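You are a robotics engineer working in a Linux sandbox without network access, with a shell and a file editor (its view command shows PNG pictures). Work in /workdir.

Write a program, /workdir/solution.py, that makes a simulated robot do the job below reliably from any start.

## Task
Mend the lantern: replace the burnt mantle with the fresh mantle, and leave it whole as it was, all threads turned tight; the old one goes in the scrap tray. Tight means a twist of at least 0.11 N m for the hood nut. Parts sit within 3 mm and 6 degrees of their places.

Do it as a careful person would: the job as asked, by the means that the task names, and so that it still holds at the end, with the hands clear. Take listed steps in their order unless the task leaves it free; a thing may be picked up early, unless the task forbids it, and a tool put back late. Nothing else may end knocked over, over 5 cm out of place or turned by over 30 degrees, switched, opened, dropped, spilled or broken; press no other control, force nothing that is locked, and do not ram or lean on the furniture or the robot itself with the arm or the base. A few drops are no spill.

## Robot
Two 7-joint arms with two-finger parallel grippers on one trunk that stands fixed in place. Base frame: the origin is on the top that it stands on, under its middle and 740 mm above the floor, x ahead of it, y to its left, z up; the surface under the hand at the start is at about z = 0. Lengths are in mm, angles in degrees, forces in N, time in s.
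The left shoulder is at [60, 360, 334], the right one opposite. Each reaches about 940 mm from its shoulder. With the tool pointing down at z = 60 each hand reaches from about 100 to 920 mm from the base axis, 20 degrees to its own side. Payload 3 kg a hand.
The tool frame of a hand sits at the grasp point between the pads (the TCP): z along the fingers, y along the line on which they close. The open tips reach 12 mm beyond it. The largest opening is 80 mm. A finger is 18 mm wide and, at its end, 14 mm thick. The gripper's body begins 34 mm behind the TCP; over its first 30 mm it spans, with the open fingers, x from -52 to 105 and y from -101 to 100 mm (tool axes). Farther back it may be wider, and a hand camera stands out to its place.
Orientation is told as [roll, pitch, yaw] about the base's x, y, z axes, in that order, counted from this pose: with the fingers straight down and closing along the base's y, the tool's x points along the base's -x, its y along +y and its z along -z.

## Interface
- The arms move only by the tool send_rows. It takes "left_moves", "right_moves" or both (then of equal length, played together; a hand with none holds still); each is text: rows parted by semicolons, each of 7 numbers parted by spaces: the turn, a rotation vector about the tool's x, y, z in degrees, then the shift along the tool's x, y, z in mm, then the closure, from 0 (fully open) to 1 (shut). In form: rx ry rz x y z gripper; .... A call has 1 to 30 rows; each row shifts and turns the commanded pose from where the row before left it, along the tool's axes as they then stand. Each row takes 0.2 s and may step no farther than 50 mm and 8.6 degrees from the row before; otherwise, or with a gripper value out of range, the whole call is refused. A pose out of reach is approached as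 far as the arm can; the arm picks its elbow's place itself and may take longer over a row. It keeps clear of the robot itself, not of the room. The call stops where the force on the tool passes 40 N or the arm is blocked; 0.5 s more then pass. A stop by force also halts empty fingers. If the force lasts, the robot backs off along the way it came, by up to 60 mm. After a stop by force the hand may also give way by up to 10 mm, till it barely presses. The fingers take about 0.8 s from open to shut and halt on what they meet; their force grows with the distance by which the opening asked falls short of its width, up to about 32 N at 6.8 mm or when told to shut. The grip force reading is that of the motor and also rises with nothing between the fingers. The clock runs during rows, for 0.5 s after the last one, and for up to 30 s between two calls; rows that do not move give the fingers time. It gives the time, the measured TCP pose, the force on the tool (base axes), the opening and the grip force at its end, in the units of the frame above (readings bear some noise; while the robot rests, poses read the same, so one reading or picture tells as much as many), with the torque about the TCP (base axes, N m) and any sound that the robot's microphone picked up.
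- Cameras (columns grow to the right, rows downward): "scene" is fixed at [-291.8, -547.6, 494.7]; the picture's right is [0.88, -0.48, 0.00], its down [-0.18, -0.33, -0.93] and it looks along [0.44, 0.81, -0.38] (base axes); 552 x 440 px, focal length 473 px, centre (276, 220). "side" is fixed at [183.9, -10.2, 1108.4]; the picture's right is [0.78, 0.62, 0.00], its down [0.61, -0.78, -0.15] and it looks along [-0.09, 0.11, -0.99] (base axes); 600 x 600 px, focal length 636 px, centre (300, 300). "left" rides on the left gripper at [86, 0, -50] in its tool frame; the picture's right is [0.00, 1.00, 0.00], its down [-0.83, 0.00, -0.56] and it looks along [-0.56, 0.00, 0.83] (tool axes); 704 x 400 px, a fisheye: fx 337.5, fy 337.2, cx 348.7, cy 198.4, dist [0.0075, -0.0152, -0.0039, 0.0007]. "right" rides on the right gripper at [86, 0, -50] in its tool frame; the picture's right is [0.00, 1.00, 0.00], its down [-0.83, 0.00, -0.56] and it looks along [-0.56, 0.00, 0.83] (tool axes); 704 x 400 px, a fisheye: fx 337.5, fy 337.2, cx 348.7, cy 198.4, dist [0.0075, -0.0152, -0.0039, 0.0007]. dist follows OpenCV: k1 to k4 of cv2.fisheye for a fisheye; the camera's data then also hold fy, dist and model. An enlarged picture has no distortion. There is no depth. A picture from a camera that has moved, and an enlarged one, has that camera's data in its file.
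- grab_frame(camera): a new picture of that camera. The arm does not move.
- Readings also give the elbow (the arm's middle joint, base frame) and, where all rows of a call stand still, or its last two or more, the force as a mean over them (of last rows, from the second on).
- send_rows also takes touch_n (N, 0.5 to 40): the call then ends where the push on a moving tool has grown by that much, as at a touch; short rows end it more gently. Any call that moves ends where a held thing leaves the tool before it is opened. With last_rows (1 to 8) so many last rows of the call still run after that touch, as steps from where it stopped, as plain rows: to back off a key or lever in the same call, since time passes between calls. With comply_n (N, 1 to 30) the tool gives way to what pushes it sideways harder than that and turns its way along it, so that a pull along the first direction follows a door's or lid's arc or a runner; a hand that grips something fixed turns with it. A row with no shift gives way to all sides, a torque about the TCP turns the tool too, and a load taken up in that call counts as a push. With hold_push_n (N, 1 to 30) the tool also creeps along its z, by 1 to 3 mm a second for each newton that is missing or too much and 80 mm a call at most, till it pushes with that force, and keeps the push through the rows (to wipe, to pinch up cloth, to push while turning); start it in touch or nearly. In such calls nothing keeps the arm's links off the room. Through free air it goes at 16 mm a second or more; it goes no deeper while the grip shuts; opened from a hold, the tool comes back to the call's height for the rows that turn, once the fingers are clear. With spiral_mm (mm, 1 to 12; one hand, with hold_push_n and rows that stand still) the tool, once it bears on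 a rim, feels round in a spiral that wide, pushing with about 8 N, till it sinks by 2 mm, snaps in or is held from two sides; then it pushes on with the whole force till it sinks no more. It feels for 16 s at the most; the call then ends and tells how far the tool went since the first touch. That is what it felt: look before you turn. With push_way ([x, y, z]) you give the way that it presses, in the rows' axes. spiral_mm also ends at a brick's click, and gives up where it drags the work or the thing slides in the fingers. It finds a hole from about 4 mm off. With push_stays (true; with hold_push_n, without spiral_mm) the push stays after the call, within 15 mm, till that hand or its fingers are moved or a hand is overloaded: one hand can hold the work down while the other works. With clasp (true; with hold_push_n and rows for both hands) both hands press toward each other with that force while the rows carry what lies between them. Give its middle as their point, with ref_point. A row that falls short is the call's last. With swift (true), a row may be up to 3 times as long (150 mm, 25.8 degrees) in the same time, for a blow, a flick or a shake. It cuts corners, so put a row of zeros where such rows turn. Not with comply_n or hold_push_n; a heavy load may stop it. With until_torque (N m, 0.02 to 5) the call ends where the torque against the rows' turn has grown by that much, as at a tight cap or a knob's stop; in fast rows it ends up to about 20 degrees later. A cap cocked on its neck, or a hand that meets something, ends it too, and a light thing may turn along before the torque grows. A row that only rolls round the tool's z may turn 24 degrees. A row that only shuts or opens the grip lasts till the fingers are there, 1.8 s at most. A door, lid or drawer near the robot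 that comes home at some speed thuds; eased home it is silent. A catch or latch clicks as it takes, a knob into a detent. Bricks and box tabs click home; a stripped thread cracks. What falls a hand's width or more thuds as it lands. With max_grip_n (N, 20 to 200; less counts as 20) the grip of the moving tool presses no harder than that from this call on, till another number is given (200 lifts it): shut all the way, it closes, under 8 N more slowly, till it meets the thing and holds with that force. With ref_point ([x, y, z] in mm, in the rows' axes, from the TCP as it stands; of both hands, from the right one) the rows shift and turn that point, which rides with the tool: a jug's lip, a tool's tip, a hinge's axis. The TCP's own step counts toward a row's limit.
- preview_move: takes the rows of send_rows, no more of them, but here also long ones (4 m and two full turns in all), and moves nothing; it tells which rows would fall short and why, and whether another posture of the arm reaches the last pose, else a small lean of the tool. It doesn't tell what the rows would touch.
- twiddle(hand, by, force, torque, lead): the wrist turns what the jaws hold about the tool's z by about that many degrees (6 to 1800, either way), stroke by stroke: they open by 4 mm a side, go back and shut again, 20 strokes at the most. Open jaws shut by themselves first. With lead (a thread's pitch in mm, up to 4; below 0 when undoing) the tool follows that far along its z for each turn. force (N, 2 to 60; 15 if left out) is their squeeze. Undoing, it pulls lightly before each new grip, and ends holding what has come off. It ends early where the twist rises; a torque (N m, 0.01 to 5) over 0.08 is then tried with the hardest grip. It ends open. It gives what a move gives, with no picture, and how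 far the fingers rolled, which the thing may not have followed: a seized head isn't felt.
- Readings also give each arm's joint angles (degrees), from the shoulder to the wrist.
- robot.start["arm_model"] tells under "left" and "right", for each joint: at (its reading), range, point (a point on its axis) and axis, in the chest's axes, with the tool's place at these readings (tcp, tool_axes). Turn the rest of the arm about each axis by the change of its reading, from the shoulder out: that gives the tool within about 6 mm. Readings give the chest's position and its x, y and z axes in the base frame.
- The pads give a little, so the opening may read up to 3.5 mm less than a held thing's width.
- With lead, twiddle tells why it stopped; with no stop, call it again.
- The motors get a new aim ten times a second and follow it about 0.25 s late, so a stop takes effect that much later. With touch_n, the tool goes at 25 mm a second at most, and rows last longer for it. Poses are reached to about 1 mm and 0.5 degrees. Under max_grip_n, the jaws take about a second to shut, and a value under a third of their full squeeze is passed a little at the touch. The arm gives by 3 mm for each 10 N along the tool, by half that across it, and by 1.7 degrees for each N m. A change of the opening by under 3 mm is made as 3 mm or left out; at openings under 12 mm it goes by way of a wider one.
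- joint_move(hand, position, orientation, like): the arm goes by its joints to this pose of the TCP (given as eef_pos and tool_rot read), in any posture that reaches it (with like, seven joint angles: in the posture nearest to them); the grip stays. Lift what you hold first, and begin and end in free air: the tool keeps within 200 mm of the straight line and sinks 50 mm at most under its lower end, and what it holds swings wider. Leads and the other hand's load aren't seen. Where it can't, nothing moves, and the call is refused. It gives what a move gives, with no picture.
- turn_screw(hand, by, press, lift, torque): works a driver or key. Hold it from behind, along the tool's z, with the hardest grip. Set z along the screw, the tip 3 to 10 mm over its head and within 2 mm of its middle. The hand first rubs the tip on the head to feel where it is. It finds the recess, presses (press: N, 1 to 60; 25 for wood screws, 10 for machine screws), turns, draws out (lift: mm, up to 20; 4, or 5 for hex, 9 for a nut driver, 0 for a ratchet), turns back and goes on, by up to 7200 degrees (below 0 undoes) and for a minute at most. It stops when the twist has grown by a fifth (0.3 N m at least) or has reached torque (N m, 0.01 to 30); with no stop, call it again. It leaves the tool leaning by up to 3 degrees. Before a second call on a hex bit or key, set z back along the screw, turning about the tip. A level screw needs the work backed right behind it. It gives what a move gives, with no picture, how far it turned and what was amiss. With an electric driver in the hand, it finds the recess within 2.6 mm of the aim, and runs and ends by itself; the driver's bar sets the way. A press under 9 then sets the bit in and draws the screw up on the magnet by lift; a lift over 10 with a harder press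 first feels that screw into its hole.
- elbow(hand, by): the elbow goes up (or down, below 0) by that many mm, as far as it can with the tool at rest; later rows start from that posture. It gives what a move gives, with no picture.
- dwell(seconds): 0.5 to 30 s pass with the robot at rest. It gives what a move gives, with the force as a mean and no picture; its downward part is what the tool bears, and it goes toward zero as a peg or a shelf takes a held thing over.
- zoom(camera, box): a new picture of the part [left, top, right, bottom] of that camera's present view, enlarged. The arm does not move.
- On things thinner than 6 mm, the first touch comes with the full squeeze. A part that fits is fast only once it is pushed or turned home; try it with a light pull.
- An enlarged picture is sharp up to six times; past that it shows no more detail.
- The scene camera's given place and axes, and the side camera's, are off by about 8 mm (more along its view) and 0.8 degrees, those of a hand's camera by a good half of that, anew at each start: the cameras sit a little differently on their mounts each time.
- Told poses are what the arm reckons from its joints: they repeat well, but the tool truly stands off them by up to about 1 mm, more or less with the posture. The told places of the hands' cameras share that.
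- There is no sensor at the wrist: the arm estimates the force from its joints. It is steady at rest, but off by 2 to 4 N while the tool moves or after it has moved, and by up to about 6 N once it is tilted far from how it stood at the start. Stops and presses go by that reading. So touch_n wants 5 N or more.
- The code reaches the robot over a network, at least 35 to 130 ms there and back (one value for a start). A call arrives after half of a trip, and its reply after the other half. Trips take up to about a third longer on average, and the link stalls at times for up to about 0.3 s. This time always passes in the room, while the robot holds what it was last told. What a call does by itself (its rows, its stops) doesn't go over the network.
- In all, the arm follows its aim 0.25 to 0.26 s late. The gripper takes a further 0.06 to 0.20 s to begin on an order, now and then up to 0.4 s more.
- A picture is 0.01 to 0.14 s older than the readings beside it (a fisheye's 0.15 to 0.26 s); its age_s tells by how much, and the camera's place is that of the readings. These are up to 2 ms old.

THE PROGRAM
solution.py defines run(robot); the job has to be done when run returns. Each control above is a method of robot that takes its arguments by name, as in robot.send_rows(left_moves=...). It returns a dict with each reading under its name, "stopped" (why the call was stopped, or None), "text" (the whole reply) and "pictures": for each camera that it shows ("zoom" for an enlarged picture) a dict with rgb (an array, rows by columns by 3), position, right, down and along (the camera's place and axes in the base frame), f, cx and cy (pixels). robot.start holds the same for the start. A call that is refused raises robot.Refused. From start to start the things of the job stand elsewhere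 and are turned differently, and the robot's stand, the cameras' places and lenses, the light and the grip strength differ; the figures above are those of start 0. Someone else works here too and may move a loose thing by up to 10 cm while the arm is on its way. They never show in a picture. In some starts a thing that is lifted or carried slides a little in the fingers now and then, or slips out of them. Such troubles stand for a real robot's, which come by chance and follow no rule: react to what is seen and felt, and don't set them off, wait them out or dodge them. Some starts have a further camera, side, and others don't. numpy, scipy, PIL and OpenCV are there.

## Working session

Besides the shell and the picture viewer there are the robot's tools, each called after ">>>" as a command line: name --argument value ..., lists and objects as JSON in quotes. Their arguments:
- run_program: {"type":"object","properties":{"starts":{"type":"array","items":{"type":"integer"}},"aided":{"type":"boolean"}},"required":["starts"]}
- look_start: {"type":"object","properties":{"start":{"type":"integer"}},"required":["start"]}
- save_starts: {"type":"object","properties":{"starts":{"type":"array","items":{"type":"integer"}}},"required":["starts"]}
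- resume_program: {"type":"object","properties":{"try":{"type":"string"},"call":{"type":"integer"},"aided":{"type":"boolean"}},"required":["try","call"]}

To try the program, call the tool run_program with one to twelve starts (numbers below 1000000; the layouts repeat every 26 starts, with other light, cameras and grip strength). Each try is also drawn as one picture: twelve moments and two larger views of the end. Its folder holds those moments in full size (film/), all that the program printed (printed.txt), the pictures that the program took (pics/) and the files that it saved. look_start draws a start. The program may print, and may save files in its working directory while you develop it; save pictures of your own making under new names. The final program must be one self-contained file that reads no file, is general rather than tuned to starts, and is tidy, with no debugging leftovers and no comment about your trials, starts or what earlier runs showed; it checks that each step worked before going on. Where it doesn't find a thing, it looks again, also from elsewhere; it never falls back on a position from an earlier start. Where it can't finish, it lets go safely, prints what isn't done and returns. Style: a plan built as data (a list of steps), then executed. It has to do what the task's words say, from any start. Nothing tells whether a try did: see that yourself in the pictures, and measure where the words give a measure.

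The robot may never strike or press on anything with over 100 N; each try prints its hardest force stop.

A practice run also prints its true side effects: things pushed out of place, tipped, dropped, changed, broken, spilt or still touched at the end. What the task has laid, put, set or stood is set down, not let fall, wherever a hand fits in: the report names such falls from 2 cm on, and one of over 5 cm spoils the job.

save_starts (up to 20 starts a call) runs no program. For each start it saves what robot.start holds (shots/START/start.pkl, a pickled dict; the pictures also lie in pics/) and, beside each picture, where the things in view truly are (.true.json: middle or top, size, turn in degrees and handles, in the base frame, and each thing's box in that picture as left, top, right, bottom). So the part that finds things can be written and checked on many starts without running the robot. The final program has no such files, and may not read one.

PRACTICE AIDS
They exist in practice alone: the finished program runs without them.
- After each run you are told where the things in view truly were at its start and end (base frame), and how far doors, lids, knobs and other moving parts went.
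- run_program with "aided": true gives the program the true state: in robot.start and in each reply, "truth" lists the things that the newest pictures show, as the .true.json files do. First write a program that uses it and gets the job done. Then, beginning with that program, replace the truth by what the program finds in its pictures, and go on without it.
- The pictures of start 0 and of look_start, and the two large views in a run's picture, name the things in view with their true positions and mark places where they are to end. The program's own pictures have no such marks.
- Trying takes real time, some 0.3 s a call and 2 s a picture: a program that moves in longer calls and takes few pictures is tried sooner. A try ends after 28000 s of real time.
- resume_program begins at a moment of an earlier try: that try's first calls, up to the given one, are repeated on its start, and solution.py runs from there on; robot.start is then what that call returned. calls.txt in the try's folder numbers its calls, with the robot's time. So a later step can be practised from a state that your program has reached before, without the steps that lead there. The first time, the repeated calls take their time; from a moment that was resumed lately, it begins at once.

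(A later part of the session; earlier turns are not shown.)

```bash
cd /workdir; cat src/f_route.py src/g_hand.py
```

```text
# ---------------------------------------------------------------------------- choosing the moves

STROKES = (120, 64)           # the nut is turned in long strokes, or in short ones where room is tight
LIFTS = (30, 70, 150, 245)    # heights at which a part may be carried over the table
LOOK_BACK = 65.0              # the hand stands back by this much to look before it acts
# How the open fingers stand round a part: spare opening, side, cost. From one side, a finger draws it in as it shuts.
CENTRED = ((16, 0, 0), (7, 0, 0.25))
ONE_SIDED = ((99, -1, 0.8), (99, 1, 0.8))
# Room wanted for: the hand's body, the jaws, the joints (degrees), the arm to itself, its links, the load.
ROOM_AT_WORK = np.array([6, 1.3, 5, 10, 12, 12])
ROOM_IN_TRAVEL = np.array([25, 25, 3, 15, 30, 0])
SELF_GUARD = (25, 35)         # the robot keeps the hand's body and the jaws this much farther from its own arms


def on_lantern(pose):
    return pose.place[..., 2] > 100


def rolled(tool, angle):
    return Pose(tool.place, tool.frame @ turn(angle * UP))


@dataclass
class Route:
    """A way to carry a part, or many of them in arrays. `hold` is the tool's pose in the part's axes."""
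    posture: np.ndarray
    source: Pose
    hold: Pose
    width: np.ndarray
    gape: np.ndarray          # the opening with which the hand comes to the part
    opening: np.ndarray       # and that with which it lets go
    goal: Pose
    lift: np.ndarray
    cost: np.ndarray

    def __getitem__(self, index):
        return Route(*(field[index] for field in vars(self).values()))

    def over(self, pose):
        rise = np.where(on_lantern(pose), ABOVE_ROD - pose.place[..., 2], self.lift)
        return (pose @ self.hold).shifted(np.multiply.outer(rise, UP))

    def transit(self):
        """The tool's halts from the lift to where it looks at the goal. It leaves and nears the lantern on the level."""
        first, last = self.over(self.source), self.over(self.goal)
        away = first.shifted(LOOK_BACK * unit((last.place - first.place) * [1, 1, 0]))
        short = last.shifted(-LOOK_BACK * compass(facing(last.frame)))
        return [first] + [away] * bool(on_lantern(self.source).any()) + [short if on_lantern(self.goal).any() else last]

    def stops(self):
        return self.transit() + [self.over(self.goal), self.goal @ self.hold]

    def back_from(self, pose):
        return pose @ self.hold @ upright(-LOOK_BACK * UP)

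    def passing(self, rooms):
        """Those that leave room enough, the tighter ones at a higher cost."""
        strain = ROOM_AT_WORK[:rooms.shape[1]] / np.maximum(rooms, 0.1)
        return replace(self, cost=self.cost + (strain ** 2).sum(1))[strain.max(1) < 1]

    def cheapest_first(self):
        return self[np.argsort(self.cost)]


class Planner:
    """Tries moves of one arm against the world, with the other arm as it stands in `other_posture`."""

    def __init__(self, world, arm, other, other_posture, part=None):
        self.arm, self.part, self.random = arm, part, world.random
        balls = zip(other.balls(other_posture[None])[0], other.ball_size)
        hand = other.tool(other_posture[None])[0] @ upright((28, 0, -140))
        other_arm = [Solid(hand, 0, 152, (82, 101))] + [Solid(upright(at), skin=size + 5) for at, size in balls]
        self.solids = world.solids([LANTERN, *world.stack] if part is LANTERN else [part]) + other_arm + [world.uncharted]
        self.guarded = [self.solids + [replace(solid, skin=solid.skin + margin) for solid in world.columns + other_arm]
                        for margin in SELF_GUARD]

    def pick(self, routes, count):
        """So many of the routes, by lot, the cheap ones being the likelier."""
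        return routes[np.argsort(routes.cost - 0.25 * self.random.gumbel(size=len(routes.cost)))[:count]]

    def hand_rooms(self, tools, openings):
        keys = np.c_[tools.place, 20 * tools.frame.reshape(-1, 9), openings].round()
        _, first, back = np.unique(keys, axis=0, return_index=True, return_inverse=True)
        rooms = [np.c_[least_gap(self.guarded[0], tools[some].carry(HAND_POINTS)),
                       least_gap(self.guarded[1], tools[some].carry(jaw_points(openings[some])))]
                 for some in np.array_split(first, len(first) // 500 + 1)]
        return np.concatenate(rooms)[back.ravel()]

    def rooms(self, postures, openings, loads=None):
        """The room that each posture leaves, as in ROOM_AT_WORK. `loads` are the carried part's poses."""
        arm, outer = self.arm, self.arm.far_out
        return np.c_[self.hand_rooms(arm.tool(postures), openings), arm.slack(postures), arm.own_gap(postures),
                     least_gap(self.solids, arm.balls(postures)[:, outer], arm.ball_size[outer]),
                     np.full(len(postures), ROOMY) if loads is None else least_gap(self.solids, loads.carry(self.part.rims))]

    def sift(self, routes, legs, loaded=()):
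        """The routes that get through these tool poses in turn; the part counts on the `loaded` legs."""
        postures, least = routes.posture.copy(), np.full((len(routes.cost), 6), ROOMY)
        for leg, (start, end) in enumerate(zip([self.arm.tool(postures)] + legs, legs)):
            for tools in steps_between(start, end, 25 if leg in loaded else 40, 20):
                live = np.flatnonzero((least > ROOM_AT_WORK).all(1))
                postures[live], there = self.arm.follow(postures[live], tools[live], 4)
                loads = tools[live] @ routes.hold[live].undone() if leg in loaded else None
                least[live] = np.minimum(least[live], self.rooms(postures[live], routes.opening[live], loads) * there[:, None])
        return routes.passing(least)

    def keeps_clear(self, posture, stops):
        """Whether the links keep clear on straight lines from this very posture through the tool poses."""
        postures = [posture[None]]
        for start, end in zip([self.arm.tool(posture[None])] + stops, stops):
            for tool in steps_between(start, in_a_row([end]), 25, 15):
                postures.append(self.arm.follow(postures[-1], tool, 4)[0])
        return self.rooms(np.concatenate(postures), np.zeros(len(postures)))[:, 4].min() > 0

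    def postured(self, routes):
        """Routes with the postures in which the arm gets to where they begin."""
        routes = self.pick(routes.passing(self.hand_rooms(routes.source @ routes.hold, routes.opening)), 100)
        postures, index = self.arm.reach(routes.source @ routes.hold, self.random)
        failures = (np.abs(postures[:, None] - np.reshape(self.arm.shunned, (-1, 7))).max(2) < 15).sum(1)
        costs = routes.cost[index] + norm(postures[:, [2, 4]] / 270) ** 2 + failures
        routes = replace(routes[index], posture=postures, cost=costs)[failures < 3]
        return self.pick(routes.passing(self.rooms(routes.posture, routes.opening)), 120)

    def stands(self, tools, costs=0.0):
        """Ways to stand at any of these tool poses with the hand open."""
        nothing = np.zeros(len(tools.place))
        routes = Route(nothing, tools, in_a_row([AS_IT_IS] * len(nothing)), nothing, nothing + 80, nothing + 80, tools, nothing,
                       nothing + costs)
        return self.postured(routes).cheapest_first()

    def grasps(self, sources, grips, styles=CENTRED):
        """Ways to take the part at any of these poses, as routes that lead nowhere yet."""
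        which, heading, tilt, height, width, roll, x, z, cost, spare, side, dearer = np.array([
            (which, heading, tilt, grip.height, grip.width, grip.roll, *grip.at, grip.cost, *style) for grip in grips
            for which, heading, tilt, style in product(range(len(sources.place)), grip.headings, grip.tilts, styles)]).T
        openings, frames = np.minimum(width + spare, 80), tool_frame(heading, tilt) @ turn(np.outer(roll, UP))
        aside = (side * (openings - width - 12) / 2)[:, None] * frames[..., 1]
        sources = sources[which.astype(int)] @ Pose(aside, np.eye(3))
        holds = Pose(np.outer(height, UP) - apply(frames, np.c_[x, 0 * x, z]), frames)
        too_low = 2.5 - (sources @ holds).carry(FINGER_POINTS)[..., 2].min(1)
        holds = holds.shifted(-np.clip(too_low, 0, 3)[:, None] * holds.axis)
        tools, routes = sources @ holds, Route(cost, sources, holds, width, openings, openings, sources, 0 * cost, cost + dearer)
        routes = self.postured(routes[(np.abs(tools.frame[:, 2, 1]) < 0.1) & (tools.axis[:, 2] < -0.3)])
        for share in (0, 0.5):
            shutting = routes.width + share * (routes.gape - routes.width)
            routes = routes[self.hand_rooms(routes.source @ routes.hold, shutting)[:, 1] > ROOM_AT_WORK[1]]
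        routes = self.sift(routes, [routes.back_from(routes.source)])
        return replace(routes, opening=np.minimum(routes.gape, routes.width + CENTRED[0][0]))

    def twists(self, grasps, stroke):
        """The grasps that leave room for a stroke either way."""
        legs = [rolled(grasps.source @ grasps.hold, share * stroke) for share in (-0.5, 0.5)]
        return self.sift(grasps, legs).cheapest_first()

    def carries(self, grasps, goals, goal_costs):
        """Routes from these grasps to any of the goals."""
        grasp, lift = grid(range(len(grasps.cost)), LIFTS).T
        routes = replace(grasps[grasp.astype(int)], lift=lift)
        routes.cost += np.abs(lift - 70) / 400
        routes = self.pick(self.sift(routes, [routes.over(routes.source)]), 120)
        route, goal = grid(range(len(routes.cost)), range(len(goal_costs))).astype(int).T
        routes = replace(routes[route], goal=goals[goal])
        start, end = routes.source @ routes.hold, routes.goal @ routes.hold
        swing = angle_between(start, end)
        routes.cost += goal_costs[goal] + 0.6 * (swing / 120) ** 2 + norm(end.place - start.place) / 600
        routes = self.pick(routes[(end.axis[:, 2] < 0) & (swing < 175)], 12000)
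        routes = self.pick(routes.passing(self.hand_rooms(routes.goal @ routes.hold, routes.opening)), 2500)
        start, end = routes.transit()[-2:]
        rooms = np.min([self.hand_rooms(start.towards(end, share), routes.opening) for share in (0.15, 0.4, 0.7)], 0)
        routes = self.pick(routes[(rooms > ROOM_AT_WORK[:2]).all(1)], 700)
        postures, there = self.arm.trace(routes.posture, [routes.goal @ routes.hold], 150)
        return self.sound(self.pick(routes.passing(self.rooms(postures, routes.opening) * there[:, None]), 200))

    def sound(self, routes):
        """The routes that can be run from end to end."""
        legs = routes.stops()
        return self.sift(routes, legs + [routes.back_from(routes.goal)], range(1, len(legs) - 1)).cheapest_first()

    def turned_about(self, routes):
        """The same routes the other way, from the postures in which they end."""
        postures, _ = self.arm.trace(routes.posture, routes.stops(), 40)
        return self.sound(replace(routes, posture=postures, source=routes.goal, goal=routes.source))

    def waypoints(self, start, end):
        """The two postures, and others that may be of use on the way from one to the other."""
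        trail = np.array(self.arm.trail + [start])
        halfway = self.arm.tool(trail[:-1]).towards(self.arm.tool(trail[1:]), 0.5)
        stops = [start, end, self.arm.rest, *trail[:-1], *self.arm.follow((trail[:-1] + trail[1:]) / 2, halfway)[0]]
        for one, other in ((start, end), (end, start)):
            stops += [np.r_[one[:joints], other[joints:]] for joints in (1, 3)]
            stops += [np.r_[one[0], rest] + angle * OUTWARD for angle in (-15, 15, 35) for rest in (one[1:], self.arm.tall[1:])]
            tool = self.arm.tool(one[None])
            for up, back in ((70, 0), (200, 0), (0, 90), (130, 130)):
                stops.append(self.arm.follow(one[None], tool.shifted(up * UP - back * tool.axis), 10)[0][0])
            stops += list(one + self.random.normal(0, 20, (10, 7)))
        stops = np.array(stops)
        return np.r_[stops[:2], stops[2:][(self.rooms(stops[2:], np.full(len(stops) - 2, 70)) > ROOM_AT_WORK).all(1)]]

    def way(self, start, end):
        """Postures that lead from one to another in straight joint moves; none if there is no way."""
        stops = self.waypoints(start, end)
        cramped = np.maximum(0.4 * ROOM_IN_TRAVEL - self.rooms(stops[:2], np.full(2, 70)), 0)
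        counts = (np.abs(stops[:, None] - stops).max(2) / 5).astype(int) + 3
        costs, checked = 3 + 0.1 * counts, np.zeros(counts.shape, bool)
        while True:
            total, before = dijkstra(costs, indices=1, return_predecessors=True)
            chain = [0]
            while chain[-1] != 1:
                chain.append(before[chain[-1]])
            if total[0] > 2000 or checked[chain[:-1], chain[1:]].all():
                return list(stops[chain[1:]]) if total[0] <= 2000 else []
            i, j = next(leg for leg in zip(chain, chain[1:]) if not checked[leg])
            postures = np.linspace(stops[i], stops[j], counts[i, j] + 2)[1:-1]
            near_ends = np.clip(2 - np.abs(postures[:, None] - stops[:2])[..., :6].max(2) / 8, 0, 1)
            rooms = self.rooms(postures, np.full(len(postures), 70)) + (near_ends[..., None] * cramped).max(1)
            costs[[i, j], [j, i]] += np.maximum((ROOM_IN_TRAVEL / np.maximum(rooms, 0.1)) ** 4 - 0.3, 0).sum()
            checked[[i, j], [j, i]] = True


# ---------------------------------------------------------------------------- driving a hand

class Hand:
    """One arm with its gripper and camera. `readings` is shared by both hands."""

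    def __init__(self, robot, readings, name):
        self.robot, self.readings, self.name = robot, readings, name
        self.arm = Arm(robot.start, name)
        self.lens = robot.start["pictures"][name]
        self.told_camera = self.tool.undone() @ told_pose(self.lens)
        self.camera_error, self.calibrated = AS_IT_IS, False
        self.closure, self.holding = 0.0, False

    def read(self, what):
        return np.array(self.readings[f"{self.name}_{what}"], float)

    @property
    def tool(self):
        return Pose(self.read("eef_pos"), Rotation.from_euler("xyz", self.read("tool_rot"), degrees=True).as_matrix()
                    @ FINGERS_DOWN)

    @property
    def posture(self):
        return self.read("joint angles")

    def call(self, control, **arguments):
        try:
            reply = getattr(self.robot, control)(**arguments)
        except self.robot.Refused as refusal:
            raise Setback(f"{control} was refused: {refusal}") from None
        self.readings.update(reply)
        if np.abs(self.posture - self.arm.trail[-1])[:6].max() > 5:
            self.arm.trail = self.arm.trail[-11:] + [self.posture]
        return reply

    def rows(self, targets, stride, swing):
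        rows, at = [], self.tool
        for target in targets:
            for step in steps_between(at, target, stride, swing):
                change, at = at.undone() @ step, step
                rows.append([*turn_vector(change.frame), *change.place, self.closure])
        return rows

    def moves(self, rows):
        return {f"{self.name}_moves": ";".join(" ".join(f"{value:.3f}" for value in row) for row in rows)}

    def send(self, rows, **options):
        """Runs the rows; tells whether they ended at a touch that was asked for."""
        for first in range(0, len(rows), 30):
            reply = self.call("send_rows", **self.moves(rows[first:first + 30]), **options)
            why = reply["stopped"] or ("out of reach" if "out of reach" in reply["text"] else "")
            self.holding &= "left the tool" not in why and bool(self.read("grip_width") > 5)
            if "as was asked" in why or ("spiral_mm" in options and self.holding):
                return True
            if why:
                raise Setback(f"the {self.name} arm stopped: {why}")
        return False

    def move(self, *targets, stride=30, **options):
        """Goes in straight lines through the tool poses, halting at each. If it is stopped, it goes back to the last halt."""
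        for target in targets:
            start, holding = self.tool, self.holding
            try:
                if self.send(self.rows([target], stride, 7), **options):
                    return True
            except Setback:
                if self.holding == holding:
                    self.send(self.rows([start], 10, 4))
                raise
        return False

    def grope(self, shift):
        """Goes slowly through room that has not been seen; tells whether nothing was in the way."""
        with suppress(Setback):
            return not self.send(self.rows([self.tool.shifted(shift)], 2.5, 7), touch_n=7)

    def roll(self, angle, **options):
        count = int(np.ceil(abs(angle) / 24))
        self.send([[0, 0, angle / count, 0, 0, 0, self.closure]] * count, **options)

    def sink(self, height, feel_round=False):
        """Lowers the tool till its load bears; tells whether that was at this height."""
        stalls = 0
        while stalls < 2 + feel_round:
            before = self.tool
            if stalls < 2:
                self.move(before.shifted((height - 4 - before.place[2]) * UP), stride=2.5, touch_n=6)
            else:
                self.send([[0] * 6 + [1]] * 2, hold_push_n=5, spiral_mm=3, push_way=(-UP @ before.frame).tolist())
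            if self.tool.place[2] < height + 1.2:
                break
            stalls = stalls + 1 if before.place[2] - self.tool.place[2] < 2 else 1
        return self.tool.place[2] < height + 2.5

    def can_move(self, *targets):
        reply = self.call("preview_move", **self.moves(self.rows(targets, 400, 90)))
        return "every row is in reach" in reply["text"]

    def open(self, width):
        self.closure, self.holding = 1 - min(width, 80) / 80, False
        self.send([[0] * 6 + [self.closure]])

    def shut(self, force=20):
        self.closure, self.holding = 1, True
        self.send([[0] * 6 + [1]], max_grip_n=force)

    def swing(self, posture):
        """Goes to a posture by the joints, in pieces short enough to keep to the straight way."""
        count = int(np.abs(posture - self.posture)[:6].max() / 55) + 1
        for piece in np.linspace(self.posture, posture, count + 1)[1:]:
            tool = self.arm.tool(piece[None])[0]
            angles = Rotation.from_matrix(tool.frame @ FINGERS_DOWN).as_euler("xyz", degrees=True)
            reply = self.call("joint_move", hand=self.name, position=tool.place.tolist(), orientation=angles.tolist(),
                              like=piece.tolist())
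            asked, reached = self.arm.balls(np.array([piece, self.posture]))[:, self.arm.far_out]
            if reply["stopped"] or norm(reached - asked).max() > 40:
                raise Setback(f"the {self.name} arm did not get to its posture: {reply['stopped']}")

    def view(self, picture):
        return View(picture, told_pose(picture) @ self.camera_error)

    def look(self):
        return self.view(self.call("grab_frame", camera=self.name)["pictures"][self.name])

    def zoom(self, points, margin):
        """An enlarged picture that takes in the points and so many mm around them."""
        whole = View(self.lens, self.tool @ self.told_camera @ self.camera_error)
        pixels = whole.project(points)
        middle = np.clip((pixels.min(0) + pixels.max(0)) / 2, 20, whole.size - 20)
        half = max(np.ptp(pixels, axis=0).max() / 2 + margin * whole.pixels_per_mm(points.mean(0)), 30)
        box = np.clip([middle - half, middle + half], 0, whole.size).astype(int).ravel()
        return self.view(self.call("zoom", camera=self.name, box=box.tolist())["pictures"]["zoom"])


class Crew:
    """The two hands: one works while the other rests out of the way."""

    def __init__(self, robot):
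        readings = dict(robot.start)
        self.hands = [Hand(robot, readings, name) for name in ("left", "right")]
        self.world = World([hand.arm for hand in self.hands])
        self.engaged = None       # the hand and the route that were last taken up

    def other(self, hand):
        return self.hands[hand is self.hands[0]]

    def planner(self, hand, part=None):
        return Planner(self.world, hand.arm, self.other(hand).arm, self.other(hand).arm.rest, part)

    def offers(self, routes_by, part=None, hands=None):
        """The best routes that `routes_by(planner)` gives for the hands, as (hand, route)."""
        hands = hands or [hand for hand in self.hands if hand.calibrated or part is None]
        offers = [(hand, route) for hand in hands for route in routes_by(self.planner(hand, part))[:6]]

        def cost(offer):
            hand, route = offer
            change = np.abs(route.posture - hand.posture).max()
            return route.cost + change / 400 + 0.5 * (np.abs(hand.posture - hand.arm.rest).max() < 30)

        return sorted(offers, key=cost)

    def travel(self, hand, posture):
        other = self.other(hand)
        planner = Planner(self.world, hand.arm, other.arm, other.posture)
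        stops = planner.way(hand.posture, posture)
        for stop in stops:
            hand.swing(stop)
        return bool(stops)

    def retire(self, hand):
        if np.abs(hand.posture - hand.arm.rest).max() > 6 and not self.travel(hand, hand.arm.rest):
            raise Setback(f"the {hand.name} arm finds no way to its rest")

    def choose_rests(self):
        """Lets each arm rest facing away from the middle, if the hedge leaves room for that."""
        for hand in self.hands * 2:
            rests = hand.arm.tall + np.outer([180, 165, 150, 0, -15], OUTWARD)
            rooms = self.planner(hand).rooms(rests, np.full(len(rests), 80))
            hand.arm.rest = rests[np.argmax(rooms[:, [0, 4]].min(1))]

    def withdraw(self):
        for hand in sorted(self.hands, key=lambda hand: hand.tool.place[2]):
            self.retire(hand)

    def approach(self, offers, moves=lambda route: []):
        """Brings the empty hand of the first offer that works to the first of `moves(route)`, ready for the others."""
        for hand, route in offers:
            self.retire(self.other(hand))
            start, *others = moves(route) or [route.source]
            posture, _ = hand.arm.trace(route.posture[None], [in_a_row([start])], 20)
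            self.engaged = hand, route
            if self.travel(hand, posture[0]):
                if others:
                    hand.open(route.gape)
                if not others or self.planner(hand).keeps_clear(hand.posture, others) and hand.can_move(*others):
                    return hand, route
                self.shun()
        raise NoWay("neither arm finds a clear way")

    def shun(self):
        """Makes routes like the last one less welcome."""
        if self.engaged:
            hand, route = self.engaged
            hand.arm.shunned.append(route.posture)
        self.engaged = None

    def stand_at(self, tools, hands=None):
        """Brings a hand to one of these tool poses."""
        offers = self.offers(lambda planner: planner.stands(tools), hands=hands)
        return self.approach(offers)[0]
```

```bash
cd /workdir; cat src/h_find.py
```

```text
# ---------------------------------------------------------------------------- finding things

LOOKOUTS = [(230, 0, 440), (330, 220, 440), (330, -220, 440)]
MORE_LOOKOUTS = grid((150, 380), (0, 220, -220), [300]).tolist() + [(350, 450, 300), (350, -450, 300)]
WORTH_A_LOOK, STILL_THERE, FOUND, SURE = 0.45, 0.55, 0.75, 0.92    # shares of a thing's usual score
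STANDING = np.array([2, 2, 0.6, 0, 0, 0])      # how far off things may well be: along and about x, y, z
RESTING = np.array([2, 2, 0.6, 0, 0, 6])
SEATED = np.array([0.7, 0.7, 0.7, 0.7, 0.7, 0])
THREADED = np.array([0.5, 0.5, 2, 0, 0, 0])
ASKEW = np.array([1.5, 1.5, 3, 4, 4, 0])
PROPPED = np.array([2, 2, 8, 10, 10, 0])       # so much more, for a part that rests on something else
HELD = np.array([2.5, 0.4, 2.5, 0.5, 4, 0])    # in the tool's axes


def looking_at(point, headings, tilts, distances, asides=(0,)):
    """Tool poses that stand back from a point along the fingers, and to one side."""
    headings, tilts, distances, asides = grid(headings, tilts, distances, asides).T
    frames = tool_frame(headings, tilts)
    return Pose(point - distances[:, None] * frames[..., 2] + asides[:, None] * frames[..., 1], frames)


def best_first(fits):
    return sorted(fits, key=lambda fit: -fit[1])


class Finder:
    """Keeps the world's poses up to date by looking."""

    def __init__(self, crew):
        self.crew, self.world = crew, crew.world

    def sight(self, hand, thing, pose, freedom=None, reach=16):
        """The pose of a thing that is near this one, from an enlarged picture, with the score of the fit."""
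        shape, (reach, step) = self.world.shape_of(thing), (4, 1) if on_lantern(pose) else (reach, 2)
        if freedom is None:
            level = abs(pose.axis[2]) > 0.99 and not isinstance(shape, Panel)
            freedom = ASKEW if on_lantern(pose) else STANDING if level else RESTING
        view = hand.zoom(pose.carry(shape.outline(pose.local(hand.tool.place))[0]), reach + 5)
        loose = thing in SMALL_THINGS and not on_lantern(pose)
        guesses = [pose, pose @ thing.reversed] if loose and thing.tipping and abs(pose.axis[2]) > 0.85 else [pose]

        def fit(guess, odds, *arguments, **options):
            found, score = refine(view, shape, guess, *arguments, **options)
            return found, odds * thing.merit(found, score)

        fits = [fit(slide(view, shape, guess, reach, step)[0], odds, freedom)
                for guess, odds in zip(guesses, (1, 0.85 if pose.axis[2] > 0 else 1))]
        if loose and best_first(fits)[0][1] < 1:
            askew = [fit(guess, 0.85, freedom + PROPPED, blurs=(3, 1.5, 0.7, 0.25)) for guess, score in fits if score < FOUND]
            fits += [(found, score) for found, score in askew if self.world.is_propped(thing, found)]
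        return best_first(fits)[0]

    def confirm(self, hand, thing):
        """Looks at a thing where it was last seen, and notes its pose."""
        world = self.world
        thing = LANTERN if thing in world.stack else thing
        pose, score = self.sight(hand, thing, world.poses[thing])
        if score < STILL_THERE:
            world.lost.add(thing)
            world.refuted.append((thing, world.poses[thing].place))
            raise Setback(f"the {thing.name} is not where it was expected")
        world.poses[thing] = upright(pose.place * [1, 1, 0]) if thing is LANTERN else pose

    def confirm_seated(self, hand, part):
        """Looks whether a part that was let go on the lantern has stayed in its place."""
        world = self.world
        (_, square), (pose, askew) = (self.sight(hand, part, world.seat(part), freedom) for freedom in (SEATED, ASKEW))
        if max(square, askew) < 0.5 or askew > 1.07 * square and lean_of(pose) > 3.5:
            world.lost.add(part)
            raise Setback(f"the {part.name} is not seen in its place")
        world.stack[part] = part.seat + part.thread
        del world.poses[part]

    def hold_on(self, hand, part, hold):
        """The tool's pose in the axes of the part that it holds, as it is seen now."""
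        expected = hand.tool @ hold.undone()
        view = hand.zoom(expected.carry(part.rims), 10)
        for looseness in (1, 3):
            pose, score = refine(view, part.shape, expected, HELD * looseness, hand.tool.frame,
                                 (looseness, 0.8, 0.4, 0.25))
            if part.merit(pose, score) > STILL_THERE:
                return pose.undone() @ hand.tool
        raise Setback(f"the {part.name} is not seen in the fingers")

    def nut_rise(self, hand):
        """How far the nut stands above its seat."""
        stack = self.world.stack
        last = stack.pop(NUT)
        try:
            self.confirm(hand, LANTERN)
        finally:
            stack[NUT] = last
        seat = self.world.poses[LANTERN].shifted(NUT.seat * UP)
        view, poses = hand.zoom(seat.carry(NUT.rims), 15), seat.shifted(np.outer(np.arange(-1.5, 9, 0.25), UP))
        scores = view.agreement(NUT.shape.outline(seat.local(view.camera.place)), poses, 0.7)
        pose, score = refine(view, NUT.shape, Pose(poses.place[np.argmax(scores)], seat.frame), THREADED)
        if NUT.merit(pose, score) < STILL_THERE:
            raise Setback("the nut is not seen on the rod")
        return pose.place[2] - NUT.seat

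    def likely_places(self, wide, thing):
        """Places on the table that are in sight and show the thing's colour."""
        bare = wide.shows_bare(MAP_CELLS)
        likely = (distances(bare) < 90) & (norm(MAP_CELLS - wide.camera.place * [1, 1, 0]) < 1.1 * wide.camera.place[2])
        if thing is LEAFLET:
            likely[::2], likely[:, ::2] = False, False
        places = self.world.supported(MAP_CELLS[likely]) if thing in SMALL_THINGS else MAP_CELLS[likely & ~bare]
        if thing.colour:
            probes = wide.project(places + min(0.6 * thing.shape.height, 22) * UP)
            places = places[sample(cv2.blur(wide.coloured(thing.colour), (11, 11)), probes) > 0.25]
        return places[self.world.in_sight(places, wide.camera.place, thing)]

    def credit(self, thing, pose, wide=None):
        """How far a sighting is to be believed, going by earlier close looks there and by its colour."""
        credit = 0.8 ** sum(other is thing and norm(place - pose.place) < 15 for other, place in self.world.refuted)
        if wide and thing in SMALL_THINGS:
            body = pose.carry(0.7 * thing.rims + 0.15 * thing.shape.height * UP)
            credit *= min(1, 0.3 + sample(wide.coloured(thing.colour), wide.project(body)).mean())
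        return credit

    def proposals(self, hand, wide, thing):
        """The few poses of a thing that fit best, of all that can be seen from here."""
        shape, places, found = self.world.shape_of(thing), self.likely_places(wide, thing), []
        tiles, blur = places[:, :2] // 170, 5 if thing is LEAFLET else 2.5
        for tile in np.unique(tiles, axis=0):
            here, tries = places[(tiles == tile).all(1)], []
            view = hand.zoom(here, 45) if thing in SMALL_THINGS else wide
            for attitude in thing.attitudes:
                outline = shape.outline(attitude.shifted(here.mean(0)).local(view.camera.place))
                scores = view.agreement([half[::len(half) // 100 + 1] for half in outline], attitude.shifted(here), blur)
                tries.append((attitude.shifted(here[np.argmax(scores)]), scores.max()))
            found += [refine(view, shape, pose, RESTING * blur / 2, blurs=(2, 0.7))
                      for pose, _ in tries[:1] + best_first(tries[1:])[:2]]
        found = [(pose, thing.merit(pose, score) * self.credit(thing, pose, wide)) for pose, score in found]
        return [pose for pose, score in best_first(found)[:3] if score > WORTH_A_LOOK]

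    def search(self, hand, wide, thing):
        """Sightings of a thing from where the hand is, beginning where it was last seen."""
        last = self.world.poses.get(thing)
        if last is not None and not on_lantern(last) and wide.shows(wide.project(last.place)):
            yield self.sight(hand, thing, last, reach=10)
        for guess in self.proposals(hand, wide, thing):
            yield self.sight(hand, thing, guess, reach=10)

    def lookouts(self, places):
        """Brings a hand to each of the places that it can get to; gives the hand and its picture."""
        for place in places:
            with suppress(NoWay):
                hand = self.crew.stand_at(looking_at(np.array(place), (165, 180, 195), (22, 30), [0]))
                yield hand, hand.look()

    def survey(self, sights, things, thorough=True):
        """Looks for things through (hand, wide picture) pairs; gives the pictures."""
        views, best = [], dict.fromkeys(things, FOUND)
        for hand, wide in sights:
            views.append(wide)
            for thing in things:
                for pose, score in self.search(hand, wide, thing) if best[thing] < SURE else ():
                    score *= self.credit(thing, pose, wide)
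                    if score > best[thing]:
                        self.world.poses[thing], best[thing] = pose, score
                        self.world.lost.discard(thing)
                    if score > SURE:
                        break
            if not thorough and min(best.values()) > SURE:
                break
        return views

    def overlook(self):
        """Charts the table, the hedge and the big things from high above."""
        def sights():
            for hand, roll in product(self.crew.hands, (65, -65, 0)):
                hand.swing(np.r_[hand.arm.tall[:6], roll])
                yield hand, hand.look()

        self.crew.withdraw()
        views = self.survey(sights(), (LANTERN, LEAFLET, TRAY, BLOCK))
        self.world.place_hedge(views)
        self.world.chart(np.any([view.shows_bare(MAP_CELLS) for view in views], 0))
        self.crew.choose_rests()

    def look_round(self):
        """Looks at the table and the things beside the lantern from closer by."""
        views = self.survey(self.lookouts(LOOKOUTS), (TRAY, BLOCK, FRESH))
        under_lantern = norm(MAP_CELLS - self.world.poses[LANTERN].place) < 125
        self.world.chart(np.any([self.world.bare, under_lantern] + [view.shows_bare(MAP_CELLS) for view in views], 0))

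    def look_on_lantern(self, part):
        """Looks whether a lost part has come to rest on the lantern, at any height."""
        world = self.world
        hand = self.crew.stand_at(looking_at(world.poses[LANTERN].place + 235 * UP, range(0, 360, 20), [15], [70]))
        self.confirm(hand, LANTERN)
        poses = world.seat(part).shifted(np.outer(np.arange(0, ABOVE_ROD - 14 - part.seat - part.thread), UP))
        view = hand.zoom(poses.carry(part.rims).reshape(-1, 3), 5)
        scores = view.agreement(part.shape.outline(world.seat(part).local(view.camera.place)), poses, 1)
        pose, score = self.sight(hand, part, Pose(poses.place[np.argmax(scores)], poses.frame))
        if score * self.credit(part, pose) > STILL_THERE:
            world.poses[part] = pose
            world.lost.discard(part)

    def look_near(self, place, height):
        """Brings a hand to where its camera looks down on a place; gives the hand and its picture."""
        with suppress(NoWay):
            hand = self.crew.stand_at(looking_at(place * [1, 1, 0] + height * UP, range(0, 360, 20), (20, 34), [0]))
            yield hand, hand.look()

    def need(self, thing):
        """Makes sure that a thing's pose is known: looks where it last was, then all over the table."""
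        world = self.world

        def missing():
            return thing not in world.stack and (thing in world.lost or thing not in world.poses)

        last = world.poses.get(thing)
        if missing() and last is not None:
            if thing in SMALL_THINGS and norm((last.place - world.poses[LANTERN].place)[:2]) < 45:
                self.look_on_lantern(thing)
            if missing():
                self.survey(self.look_near(last.place, 440 if thing is LANTERN else 270), [thing])
        for places in (LOOKOUTS, MORE_LOOKOUTS):
            if missing():
                self.survey(self.lookouts(places), [thing], thorough=False)
        if missing():
            raise Setback(f"the {thing.name} was not found")

    def calibrate(self, hand):
        """Finds how the hand's camera sits, from how the lantern seems to shift between viewpoints."""
        shape, sightings = self.world.shape_of(LANTERN), []
        top = self.world.poses[LANTERN].shifted(205 * UP)
        outward = heading_of(hand.arm.base - top.place)
        for turned, tilt, distance, aside in ((0, 35, 130, 0), (-60, 35, 75, 35), (-60, 0, 75, 0), (60, 0, 75, 0),
                                              (60, 35, 75, -35), (0, 15, 75, 0)):
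            off, farther = grid(range(-120, 121, 15), (0, 50)).T
            tools = looking_at(top.place, outward + turned + off[::2], [tilt], [distance, distance + 50], [aside])
            offers = self.crew.offers(lambda planner: planner.stands(tools, (off / 50) ** 2 + farther / 80), hands=[hand])
            with suppress(NoWay):
                self.crew.approach(offers)
                pose, score = self.sight(hand, LANTERN, self.world.poses[LANTERN], STANDING + [0, 0, 3, 0, 0, 0])
                told = hand.tool @ hand.told_camera
                if score > STILL_THERE:
                    sightings.append((told, (told @ hand.camera_error).undone() @ pose.shifted(205 * UP)))
        if len(sightings) < 3:
            print(f"  the {hand.name} hand gets no good view of the lantern and is not used on it")
            return
        told, seen = (in_a_row(poses) for poses in zip(*sightings))

        def misses(x):
            cameras = told @ Pose(x[:3], turn(x[3:6]))
            places = (cameras @ seen).place
            rays, miss = unit(places - cameras.place), places - [x[6], x[7], 205]
            miss = miss - 0.6 * rays * (miss * rays).sum(1, keepdims=True)
            return np.r_[miss.ravel() / 0.5, x[:3] / [4, 4, 8], x[3:6] / 0.35]

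        fit = optimize.least_squares(misses, np.r_[np.zeros(6), top.place[:2]], loss="soft_l1")
        if np.abs(fit.fun).max() > 6:
            raise Setback("the sightings of the lantern do not agree")
        hand.camera_error, hand.calibrated = Pose(fit.x[:3], turn(fit.x[3:6])), True
        self.world.poses[LANTERN] = upright([*fit.x[6:], 0])
```

```bash
cd /workdir; cat src/i_job.py
```

```text
# ---------------------------------------------------------------------------- the job

DODGES = [(1, 0), (-1, 0), (0, 1), (1, 0.4), (-1, -0.4), (0, -1), (1, -0.4), (-1, 0.4)]    # sideways and up
PUSH = 11                     # N down on the nut while it is turned; this keeps the lantern from turning along
TIGHT = 0.11                  # N m


def all_round(pose):
    """A pose turned about its axis in steps, with no cost for any of them."""
    return pose @ turned_round(AS_IT_IS, 10), np.zeros(36)


class Job:
    """The steps of the plan. Each goes by what is known of the world, so that it can be tried again."""

    def __init__(self, robot):
        self.crew = Crew(robot)
        self.world, self.finder = self.crew.world, Finder(self.crew)
        self.load = None          # the hand, the part and the route, while a part is carried
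        self.stands = []          # where the lantern stood before each shift, and the room that it had there
        self.unwound = 0.0        # turns of the nut from its seat; each is a millimetre

    # ------------------------------------------------------------------------ where parts may go

    def spots(self, part, lean=0, height=0):
        """Poses on the table, or so far above it, for a part that leans by so much; with their costs."""
        world = self.world
        places, spare = world.free_spots(part)
        goals = spread(places + height * UP, turned_round(part.leaning(lean), 30))
        costs = (norm(goals.place - world.poses[LANTERN].place) + norm(goals.place - MIDDLE)) / 500
        costs += np.repeat(np.maximum(55 - spare, 0) / 30, 12)
        for thing in {TRAY, FRESH}.intersection(world.poses) - {part}:
            costs += 2 * np.exp(-(norm(goals.place - world.poses[thing].place) / 130) ** 2)
        return goals, costs

    def seats(self, part):
        """Poses on the lantern; a part that came from it goes back the same way round, if it can."""
        goals, _ = all_round(self.world.seat(part))
        return goals, (angle_between(AS_IT_IS, goals) > 1) * float(part in PARTS)

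    def tray_places(self, part):
        """Poses in the tray, or just above its floor, for a part as it stands or lies; with their costs."""
        tray, attitude = self.world.poses[TRAY], part.leaning(part.rest_like(self.world.pose_of(part)))
        places = np.r_[grid((-22, 0, 22), (-12, 0, 12), (0, 8)), grid((-30, 0, 30), (-20, 0, 20), [14])]
        goals = spread(tray.carry(places + TRAY_FLOOR * UP), turned_round(attitude, 10))
        return goals, np.repeat(norm(places) / 100 + places[:, 2] / 10, 36)

    # ------------------------------------------------------------------------ how they may get there

    def offers(self, part, goals, costs):
        source = self.world.pose_of(part)
        sources = in_a_row([source, source @ part.reversed][:1 + (part.two_ended and part.rest_like(source) > 0)])
        by_the_rod = on_lantern(source) or on_lantern(goals).any()
        ways = (part.grips, CENTRED) if by_the_rod else (part.grips + part.table_grips, CENTRED + ONE_SIDED)
        return self.crew.offers(lambda planner: planner.carries(planner.grasps(sources, *ways), goals, costs), part)

    def backwards(self, part, sources, costs, goals, grips):
        """Routes from any of the sources to a few of the goals, sought from the goals' end."""
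        goals = goals[self.world.random.permutation(len(goals.place))[:72]]
        grips = [replace(grip, headings=(0, 180)) for grip in grips]
        return self.crew.offers(lambda planner: planner.turned_about(
            planner.carries(planner.grasps(goals, grips), sources, costs)), part)

    def stagings(self, part, goals, grips):
        """Routes to a spot from which one of the goals can be reached."""
        spots = self.spots(part, part.rest_like(self.world.pose_of(part)))
        for _ in range(4):
            for _, route in self.backwards(part, *spots, goals, grips)[:1]:
                if offers := self.offers(part, *all_round(route.source)):
                    return offers
        return []

    def scrappings(self, part):
        """Routes into the tray, or at least nearer to it."""
        source, grips = self.world.pose_of(part), part.grips if part in self.world.stack else part.table_grips
        goals, costs = self.tray_places(part)
        offers = self.offers(part, goals, costs)
        for _ in range(4):
            offers = offers or self.backwards(part, *all_round(source), goals, grips)
        return offers or self.stagings(part, goals, part.table_grips)

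    def fittings(self, part):
        """Routes onto the lantern, or at least nearer to it."""
        goals, costs = self.seats(part)
        return (self.offers(part, goals, costs) or self.offers(part, goals, costs) or self.rightings(part)
                or self.stagings(part, goals, part.grips))

    def relays(self, part):
        """Routes that take a part to another spot as it is."""
        return self.offers(part, *self.spots(part, part.rest_like(self.world.pose_of(part))))

    def rightings(self, part):
        """Routes that stand a fallen part upright, or tip it so far that it settles nearer to that."""
        pose = self.world.pose_of(part)
        for lean, tipped, height, *grips in part.tipping:
            if lean == part.rest_like(pose):
                sources, goals = all_round(pose)[0], self.spots(part, tipped, height)
                return self.crew.offers(lambda planner: planner.carries(planner.grasps(sources, grips), *goals), part)
        return self.offers(part, *self.spots(part)) if part.rest_like(pose) else []

    def twists(self, stroke=STROKES[0]):
        nut = in_a_row([self.world.seat(NUT)])
        with self.world.supposing(stack={part: part.seat for part in PARTS}):
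            return self.crew.offers(lambda planner: planner.twists(planner.grasps(nut, NUT.grips[:1]), stroke), NUT)

    def lantern_moves(self, place):
        def routes_by(planner):
            routes = planner.grasps(in_a_row([self.world.poses[LANTERN]]), LANTERN.grips + LANTERN.table_grips)
            routes = replace(routes, goal=routes.source.shifted(place - self.world.poses[LANTERN].place))
            return planner.sift(routes, [routes.goal @ routes.hold, routes.back_from(routes.goal)]).cheapest_first()

        return self.crew.offers(routes_by, LANTERN)

    def detours(self, part, routes, further=True):
        """Routes that bring a part nearer to having some of the `routes()`, at once or by a further detour."""
        if rightings := self.rightings(part):
            return rightings
        for rank, (hand, route) in enumerate(self.relays(part)[:3]):
            with self.world.supposing({part: route.goal}):
                if routes() or further and rank == 0 and self.detours(part, routes, False):
                    return [(hand, route)]
        return []

    # ------------------------------------------------------------------------ carrying

    def take(self, part, offers, moves):
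        """Looks at a part from close by and grasps it. Gives nothing if it was too far off for the route."""
        believed = self.world.pose_of(part)
        hand, route = self.crew.approach(offers, lambda r: [r.back_from(r.source), r.source @ r.hold, *moves(r)])
        self.finder.confirm(hand, part)
        seen = self.world.pose_of(part)
        if norm(seen.place - believed.place) > 5 or angle_between(seen, believed) > 6:
            return None, None
        route.source = seen @ believed.undone() @ route.source
        hand.move(route.back_from(route.source))
        if hand.move(route.source @ route.hold, stride=5, touch_n=8):
            raise Setback(f"the fingers met something on their way to the {part.name}")
        return hand, route

    def carry(self, part, offers):
        """Takes a part along one of the routes."""
        hand, route = self.take(part, offers, lambda r: r.stops() + [r.back_from(r.goal)])
        if hand is None:
            return
        hand.shut()
        self.load = hand, part, route
        self.world.stack.pop(part, None)
        self.world.poses.pop(part, None)
        if abs(hand.read("grip_width") - route.width) > 6:
            hand.open(route.gape)
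            self.world.refuted.append((part, route.source.place))
            raise Setback(f"the fingers did not close on the {part.name}")
        self.deliver(hand, part, route)

    def deliver(self, hand, part, route):
        world, onto_lantern = self.world, on_lantern(route.goal)
        lifted, *halts = route.transit()
        hand.move(lifted, stride=12)
        hand.move(*halts, stride=25)
        target = LANTERN if onto_lantern else TRAY if world.inside(TRAY, route.goal.place) else None
        if target:
            believed = world.poses[target]
            self.finder.confirm(hand, target)
            route.goal = world.poses[target] @ believed.undone() @ route.goal
            hand.move(route.over(route.goal), stride=20)
        self.lower(hand, part, route)
        hand.open(route.opening)
        self.load = None
        world.poses[part] = route.goal if target is not TRAY else replace(route.goal, place=world.supported(route.goal.place))
        hand.move(route.back_from(route.goal), stride=12)
        if onto_lantern:
            self.finder.confirm_seated(hand, part)
        elif abs(lean_of(route.goal) - part.rest_like(route.goal)) > 3:
            world.lost.add(part)
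        else:
            self.finder.confirm(hand, part)

    def lower(self, hand, part, route):
        """Lowers the held part till it rests at the goal."""
        for _ in range(3):
            route.hold = self.finder.hold_on(hand, part, route.hold)
            down = route.goal @ route.hold
            height = hand.tool.place[2] - down.place[2]
            hand.move(down.shifted(height * UP))
            if height > 45 and not on_lantern(route.goal):
                hand.move(down.shifted(45 * UP))
            if hand.sink(down.place[2], feel_round=on_lantern(route.goal)):
                return
            hand.move(hand.tool.shifted(8 * UP))
        raise Setback(f"the {part.name} does not go down to its place")

    def set_aside(self, hand, part, route):
        """Lowers a part that is still held, by touch alone, onto a free spot or the table end of its route."""
        self.world.bare &= norm(MAP_CELLS - route.goal.place) > 60
        held = replace(route, posture=hand.posture, source=hand.tool @ route.hold.undone(),
                       goal=route.goal if on_lantern(route.source) else route.source)
        for lean in (part.rest_like(held.source), *part.leans):
            ways = self.crew.planner(hand, part).carries(held[None], *self.spots(part, lean))
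            if len(ways.cost):
                held = ways[0]
                break
        hand.move(*held.transit(), stride=15)
        hand.sink((held.goal @ held.hold).place[2])

    def bring(self, part, routes, arrived, directly=True):
        """Moves a part till it has `arrived()`: by one of the `routes()`, if need be by detours or after making room."""
        def moves():
            return directly and (routes() or routes()) or self.detours(part, routes)

        for _ in range(8):
            self.finder.need(part)
            if arrived():
                return
            try:
                self.carry(part, moves() or moves())
            except NoWay:
                if not self.clear_round(part, moves):
                    self.make_room(moves)
        raise Setback(f"the {part.name} does not get to its place")

    def clear_round(self, part, moves):
        """Takes a loose part away from beside another, if that stands in the way of its `moves()`; tells whether it did."""
        world, place = self.world, self.world.pose_of(part).place
        near = [other for other in SMALL_THINGS if other is not part and other in world.poses
                and norm(world.poses[other].place - place) < 150 and not world.inside(TRAY, world.poses[other].place)]
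        with world.supposing(dict.fromkeys(near, AS_IT_IS)):
            helps = near and moves()
        for other in sorted(near, key=lambda other: norm(world.poses[other].place - place)) if helps else ():
            goals, costs = self.spots(other, other.rest_like(world.poses[other]))
            if offers := self.offers(other, goals, costs + 5 * (norm(goals.place - place) < 170)):
                self.carry(other, offers)
                return True
        return False

    def make_room(self, moves):
        """Shifts the lantern to a place at which there are easy `moves()` and the nut can be turned."""
        world, here, choices = self.world, self.world.poses[LANTERN].place, []
        places = here + np.concatenate([length * compass(np.arange(0, 360, 20)) for length in (40, 80, 125)])
        for place in filter(lambda place: world.lantern_can_go(here, place), places[np.argsort(norm(places - MIDDLE))]):
            with world.supposing({LANTERN: upright(place)}):
                offers = self.twists() and moves()
            if offers and self.lantern_moves(place):
                choices.append((offers[0][1].cost + norm(place - here) / 200, place))
                if choices[-1][0] < 2.5 + 0.7 * len(choices):
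                    break
        if not choices:
            raise Setback("there is no room to work in")
        self.stands.append((here, world.lantern_room(here)))
        self.shift_lantern(min(choices, key=lambda choice: choice[0])[1])

    def shift_lantern(self, place):
        """Takes the lantern by its top and moves it just above the table."""
        world = self.world
        hand, route = self.take(LANTERN, self.lantern_moves(place), lambda r: [r.goal @ r.hold])
        if hand is None:
            return
        grasp = hand.tool
        hand.shut(200)
        try:
            hand.move(grasp.shifted(11 * UP), stride=3)
            hand.move(hand.tool.shifted((place - route.source.place) * [1, 1, 0]), stride=6)
        finally:
            world.poses[LANTERN] = world.poses[LANTERN].shifted((hand.tool.place - grasp.place) * [1, 1, 0])
            if hand.holding:
                hand.sink(grasp.place[2])
            hand.open(route.opening)
        hand.move(route.back_from(world.poses[LANTERN]), stride=12)
        self.finder.confirm(hand, LANTERN)

    # ------------------------------------------------------------------------ turning the nut

    def face_nut(self):
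        """Brings an open hand over the nut; gives it with its route and the stroke that it has room for."""
        for stroke in STROKES:
            with suppress(NoWay):
                return *self.crew.approach(self.twists(stroke), lambda r: [r.back_from(r.source)] + [
                    rolled(r.source @ r.hold, share * stroke) for share in (0, -0.5, 0, 0.5)]), stroke
        raise NoWay("neither hand has room to turn the nut")

    def grip_nut(self, hand, route, stroke):
        """Grips the nut with the hand rolled back by half of a stroke."""
        grasp = rolled(self.world.pose_of(NUT) @ route.hold, -stroke / 2)
        hand.roll(turn_vector((hand.tool.undone() @ grasp).frame)[2])
        hand.move(grasp, stride=12)
        hand.shut(200)
        if abs(hand.read("grip_width") - route.width) > 5:
            raise Setback("the fingers did not close on the nut")

    def turn_nut(self, hand, angle):
        hand.roll(angle, hold_push_n=PUSH)
        self.unwound -= angle / 360
        self.world.stack[NUT] = NUT.seat + np.clip(self.unwound, 0, NUT.thread)

    def release_nut(self, hand, route):
        hand.open(route.opening)
        hand.move(hand.tool.shifted(4.5 * UP))

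    def check_nut(self, hand, route):
        """Draws back to look at the nut; its height corrects the count of turns if the two differ much."""
        back = route.back_from(self.world.pose_of(NUT))
        hand.move(hand.tool.shifted((back.place - hand.tool.place) * UP), back, stride=15)
        rise = self.finder.nut_rise(hand)
        if abs(rise - np.clip(self.unwound, 0, NUT.thread)) > 1.9:
            self.unwound = rise

    def wind(self, hand, route, stroke, goal):
        """Turns the nut till it is `goal` turns from its seat."""
        for _ in range(8):
            self.check_nut(hand, route)
            angle = (self.unwound - goal) * 360
            if abs(angle) < 20:
                return
            count = int(np.ceil(abs(angle) / stroke))
            for _ in range(min(count, 960 // stroke)):
                self.grip_nut(hand, route, angle / count)
                self.turn_nut(hand, angle / count)
                self.release_nut(hand, route)
        raise Setback("the nut does not follow its thread")

    def feels_tight(self, twists, widths):
        """Whether the twist has risen, or has begun to force the fingers apart.

        Single readings are rough, so more is asked of them the earlier they come."""
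        needed = np.interp(self.unwound, (-0.4, -0.25, -0.1, 0.2), (TIGHT, 1.5 * TIGHT, 1.5 * TIGHT, 2.5 * TIGHT))
        forced_apart = self.unwound < -0.15 and min(widths[-2:]) > np.median(widths[:25]) + 0.35
        return len(twists) > 25 and (np.mean(twists[-10:]) > np.median(twists[:-12]) + needed or forced_apart)

    # ------------------------------------------------------------------------ the steps

    def draw_in(self, hand):
        """Draws a hand in towards its shoulder. Behind a twig of the hedge it feels along for the twig's end."""
        dodges = cycle(DODGES)
        aside, up = next(dodges)
        for _ in range(50):
            outward = (hand.tool.place - hand.arm.base) * [1, 1, 0]
            way = unit(outward)
            if norm(outward) < 410 or hand.grope(400 * way - outward):
                return
            hand.grope(8 * way)
            step = 35 * (aside * np.cross(UP, way) + up * UP)
            if hand.tool.place[2] + step[2] < 330 or not hand.grope(step):
                aside, up = next(dodges)
        raise Setback(f"the {hand.name} hand is caught on something")

    def raise_arms(self):
        """Draws the hands in and then up, never farther out than they stand."""
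        for hand in self.crew.hands:
            self.draw_in(hand)
        for hand in self.crew.hands:
            hand.move(hand.arm.tool(hand.arm.tall[None])[0].shifted(-60 * UP))
            hand.swing(hand.arm.tall)

    def overlook(self):
        self.finder.overlook()
        self.finder.need(LANTERN)

    def calibrate(self, name):
        self.finder.need(LANTERN)
        self.finder.calibrate(next(hand for hand in self.crew.hands if hand.name == name))

    def look_round(self):
        self.finder.look_round()

    def clear_way(self):
        """Makes sure, while the table is still empty, that the nut can be turned and the fresh mantle put on."""
        def routes():
            with self.world.supposing(stack={}):
                return self.offers(FRESH, *self.seats(FRESH))

        if not self.twists():
            self.make_room(self.twists)
        self.bring(FRESH, routes, routes, directly=False)

    def unscrew(self):
        self.finder.need(LANTERN)
        self.wind(*self.face_nut(), NUT.thread + 2.3)

    def take_off(self, part):
        self.bring(part, lambda: self.offers(part, *self.spots(part)), lambda: not on_lantern(self.world.pose_of(part)))

    def scrap(self, part):
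        def in_tray():
            pose = self.world.pose_of(part)
            return not on_lantern(pose) and self.world.inside(TRAY, part.middle(pose))

        self.finder.need(TRAY)
        self.bring(part, lambda: self.scrappings(part), in_tray)

    def put_on(self, part):
        self.bring(part, lambda: self.fittings(part), lambda: part in self.world.stack)

    def tighten(self):
        """Winds the nut down to a turn from its seat, and then feels the twist in small steps."""
        self.finder.need(LANTERN)
        hand, route, stroke = self.face_nut()
        self.unwound = min(self.unwound, NUT.thread)
        self.wind(hand, route, stroke, 1)
        twists, widths, tight = [], [], False
        while not tight and self.unwound > -1.3:
            self.grip_nut(hand, route, STROKES[-1])
            for _ in range(8):
                self.turn_nut(hand, STROKES[-1] / 8)
                twists.append(-hand.read("moment") @ hand.tool.axis)
                widths.append(hand.read("grip_width"))
                if tight := self.feels_tight(twists, widths):
                    break
            self.release_nut(hand, route)
        self.unwound = 0.0
        self.check_nut(hand, route)
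        if self.unwound or not tight:
            raise Setback("the nut is not tight")

    def put_lantern_back(self):
        """Takes the lantern straight back to where it first stood, or else by way of its later stands."""
        world = self.world
        for _ in range(6):
            here = world.poses[LANTERN].place
            if not self.stands or norm(here - self.stands[0][0]) < 8:
                return
            places = [place + short * unit(here - place) for place, room in self.stands for short in (0, 20, 35)
                      if world.lantern_room(place) > min(LANTERN_ROOM, room - 6) and norm(here - place) > short + 8]
            places = (place for place in places if world.lantern_can_go(place, here, LANTERN_ROOM) and self.lantern_moves(place))
            if (place := next(places, None)) is None:
                break
            self.shift_lantern(place)
        if norm(world.poses[LANTERN].place - self.stands[0][0]) > 45:
            raise Setback("the lantern is not back in its place")

    def recover(self):
        """After a setback: sets down what is still held, frees the hands and looks for what is lost."""
        self.crew.shun()
        if self.load and self.load[0].holding:
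            self.set_aside(*self.load)
        self.let_go()
        for thing in (LANTERN, TRAY, *SMALL_THINGS):
            if thing in self.world.lost:
                self.finder.need(thing)

    def let_go(self):
        """Opens the hands, lowering first what they still hold, and draws them back from the work."""
        if self.load:
            (hand, part, _), self.load = self.load, None
            self.world.poses[part] = upright(self.world.supported(hand.tool.place))
            self.world.lost.add(part)
        for hand in self.crew.hands:
            if hand.holding:
                hand.grope(-hand.tool.place[2] * UP)
            if hand.closure == 1:
                hand.open(hand.read("grip_width") + 12)
            if hand.tool.place[2] < 250:
                hand.grope(-45 * hand.tool.axis)

    def withdraw(self):
        self.crew.withdraw()


PLAN = [
    ("raise the arms", Job.raise_arms),
    ("look over the table", Job.overlook),
    ("calibrate the left camera", Job.calibrate, "left"),
    ("calibrate the right camera", Job.calibrate, "right"),
    ("find the other things", Job.look_round),
    ("clear the way for the fresh mantle", Job.clear_way),
    ("unscrew the nut", Job.unscrew),
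    ("take off the nut", Job.take_off, NUT),
    ("take off the hood", Job.take_off, HOOD),
    ("take off the guard", Job.take_off, GUARD),
    ("take off the globe", Job.take_off, GLOBE),
    ("put the burnt mantle in the scrap tray", Job.scrap, BURNT),
    ("put on the fresh mantle", Job.put_on, FRESH),
    ("put on the globe", Job.put_on, GLOBE),
    ("put on the guard", Job.put_on, GUARD),
    ("put on the hood", Job.put_on, HOOD),
    ("put on the nut", Job.put_on, NUT),
    ("tighten the nut", Job.tighten),
    ("put the lantern back where it stood", Job.put_lantern_back),
    ("withdraw the hands", Job.withdraw),
]
RETRIES = 5


def attempt(action, *arguments):
    try:
        action(*arguments)
    except Setback as setback:
        print(f"  setback: {setback}")
        return False
    return True


def run(robot):
    job = Job(robot)
    for number, (what, step, *arguments) in enumerate(PLAN):
        print(what)
        if not any((first or attempt(job.recover)) and attempt(step, job, *arguments) for first in [True] + [False] * RETRIES):
            attempt(job.let_go)
            attempt(job.withdraw)
            print("not done:", "; ".join(entry[0] for entry in PLAN[number:]))
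            return
    print("the lantern is mended")
```

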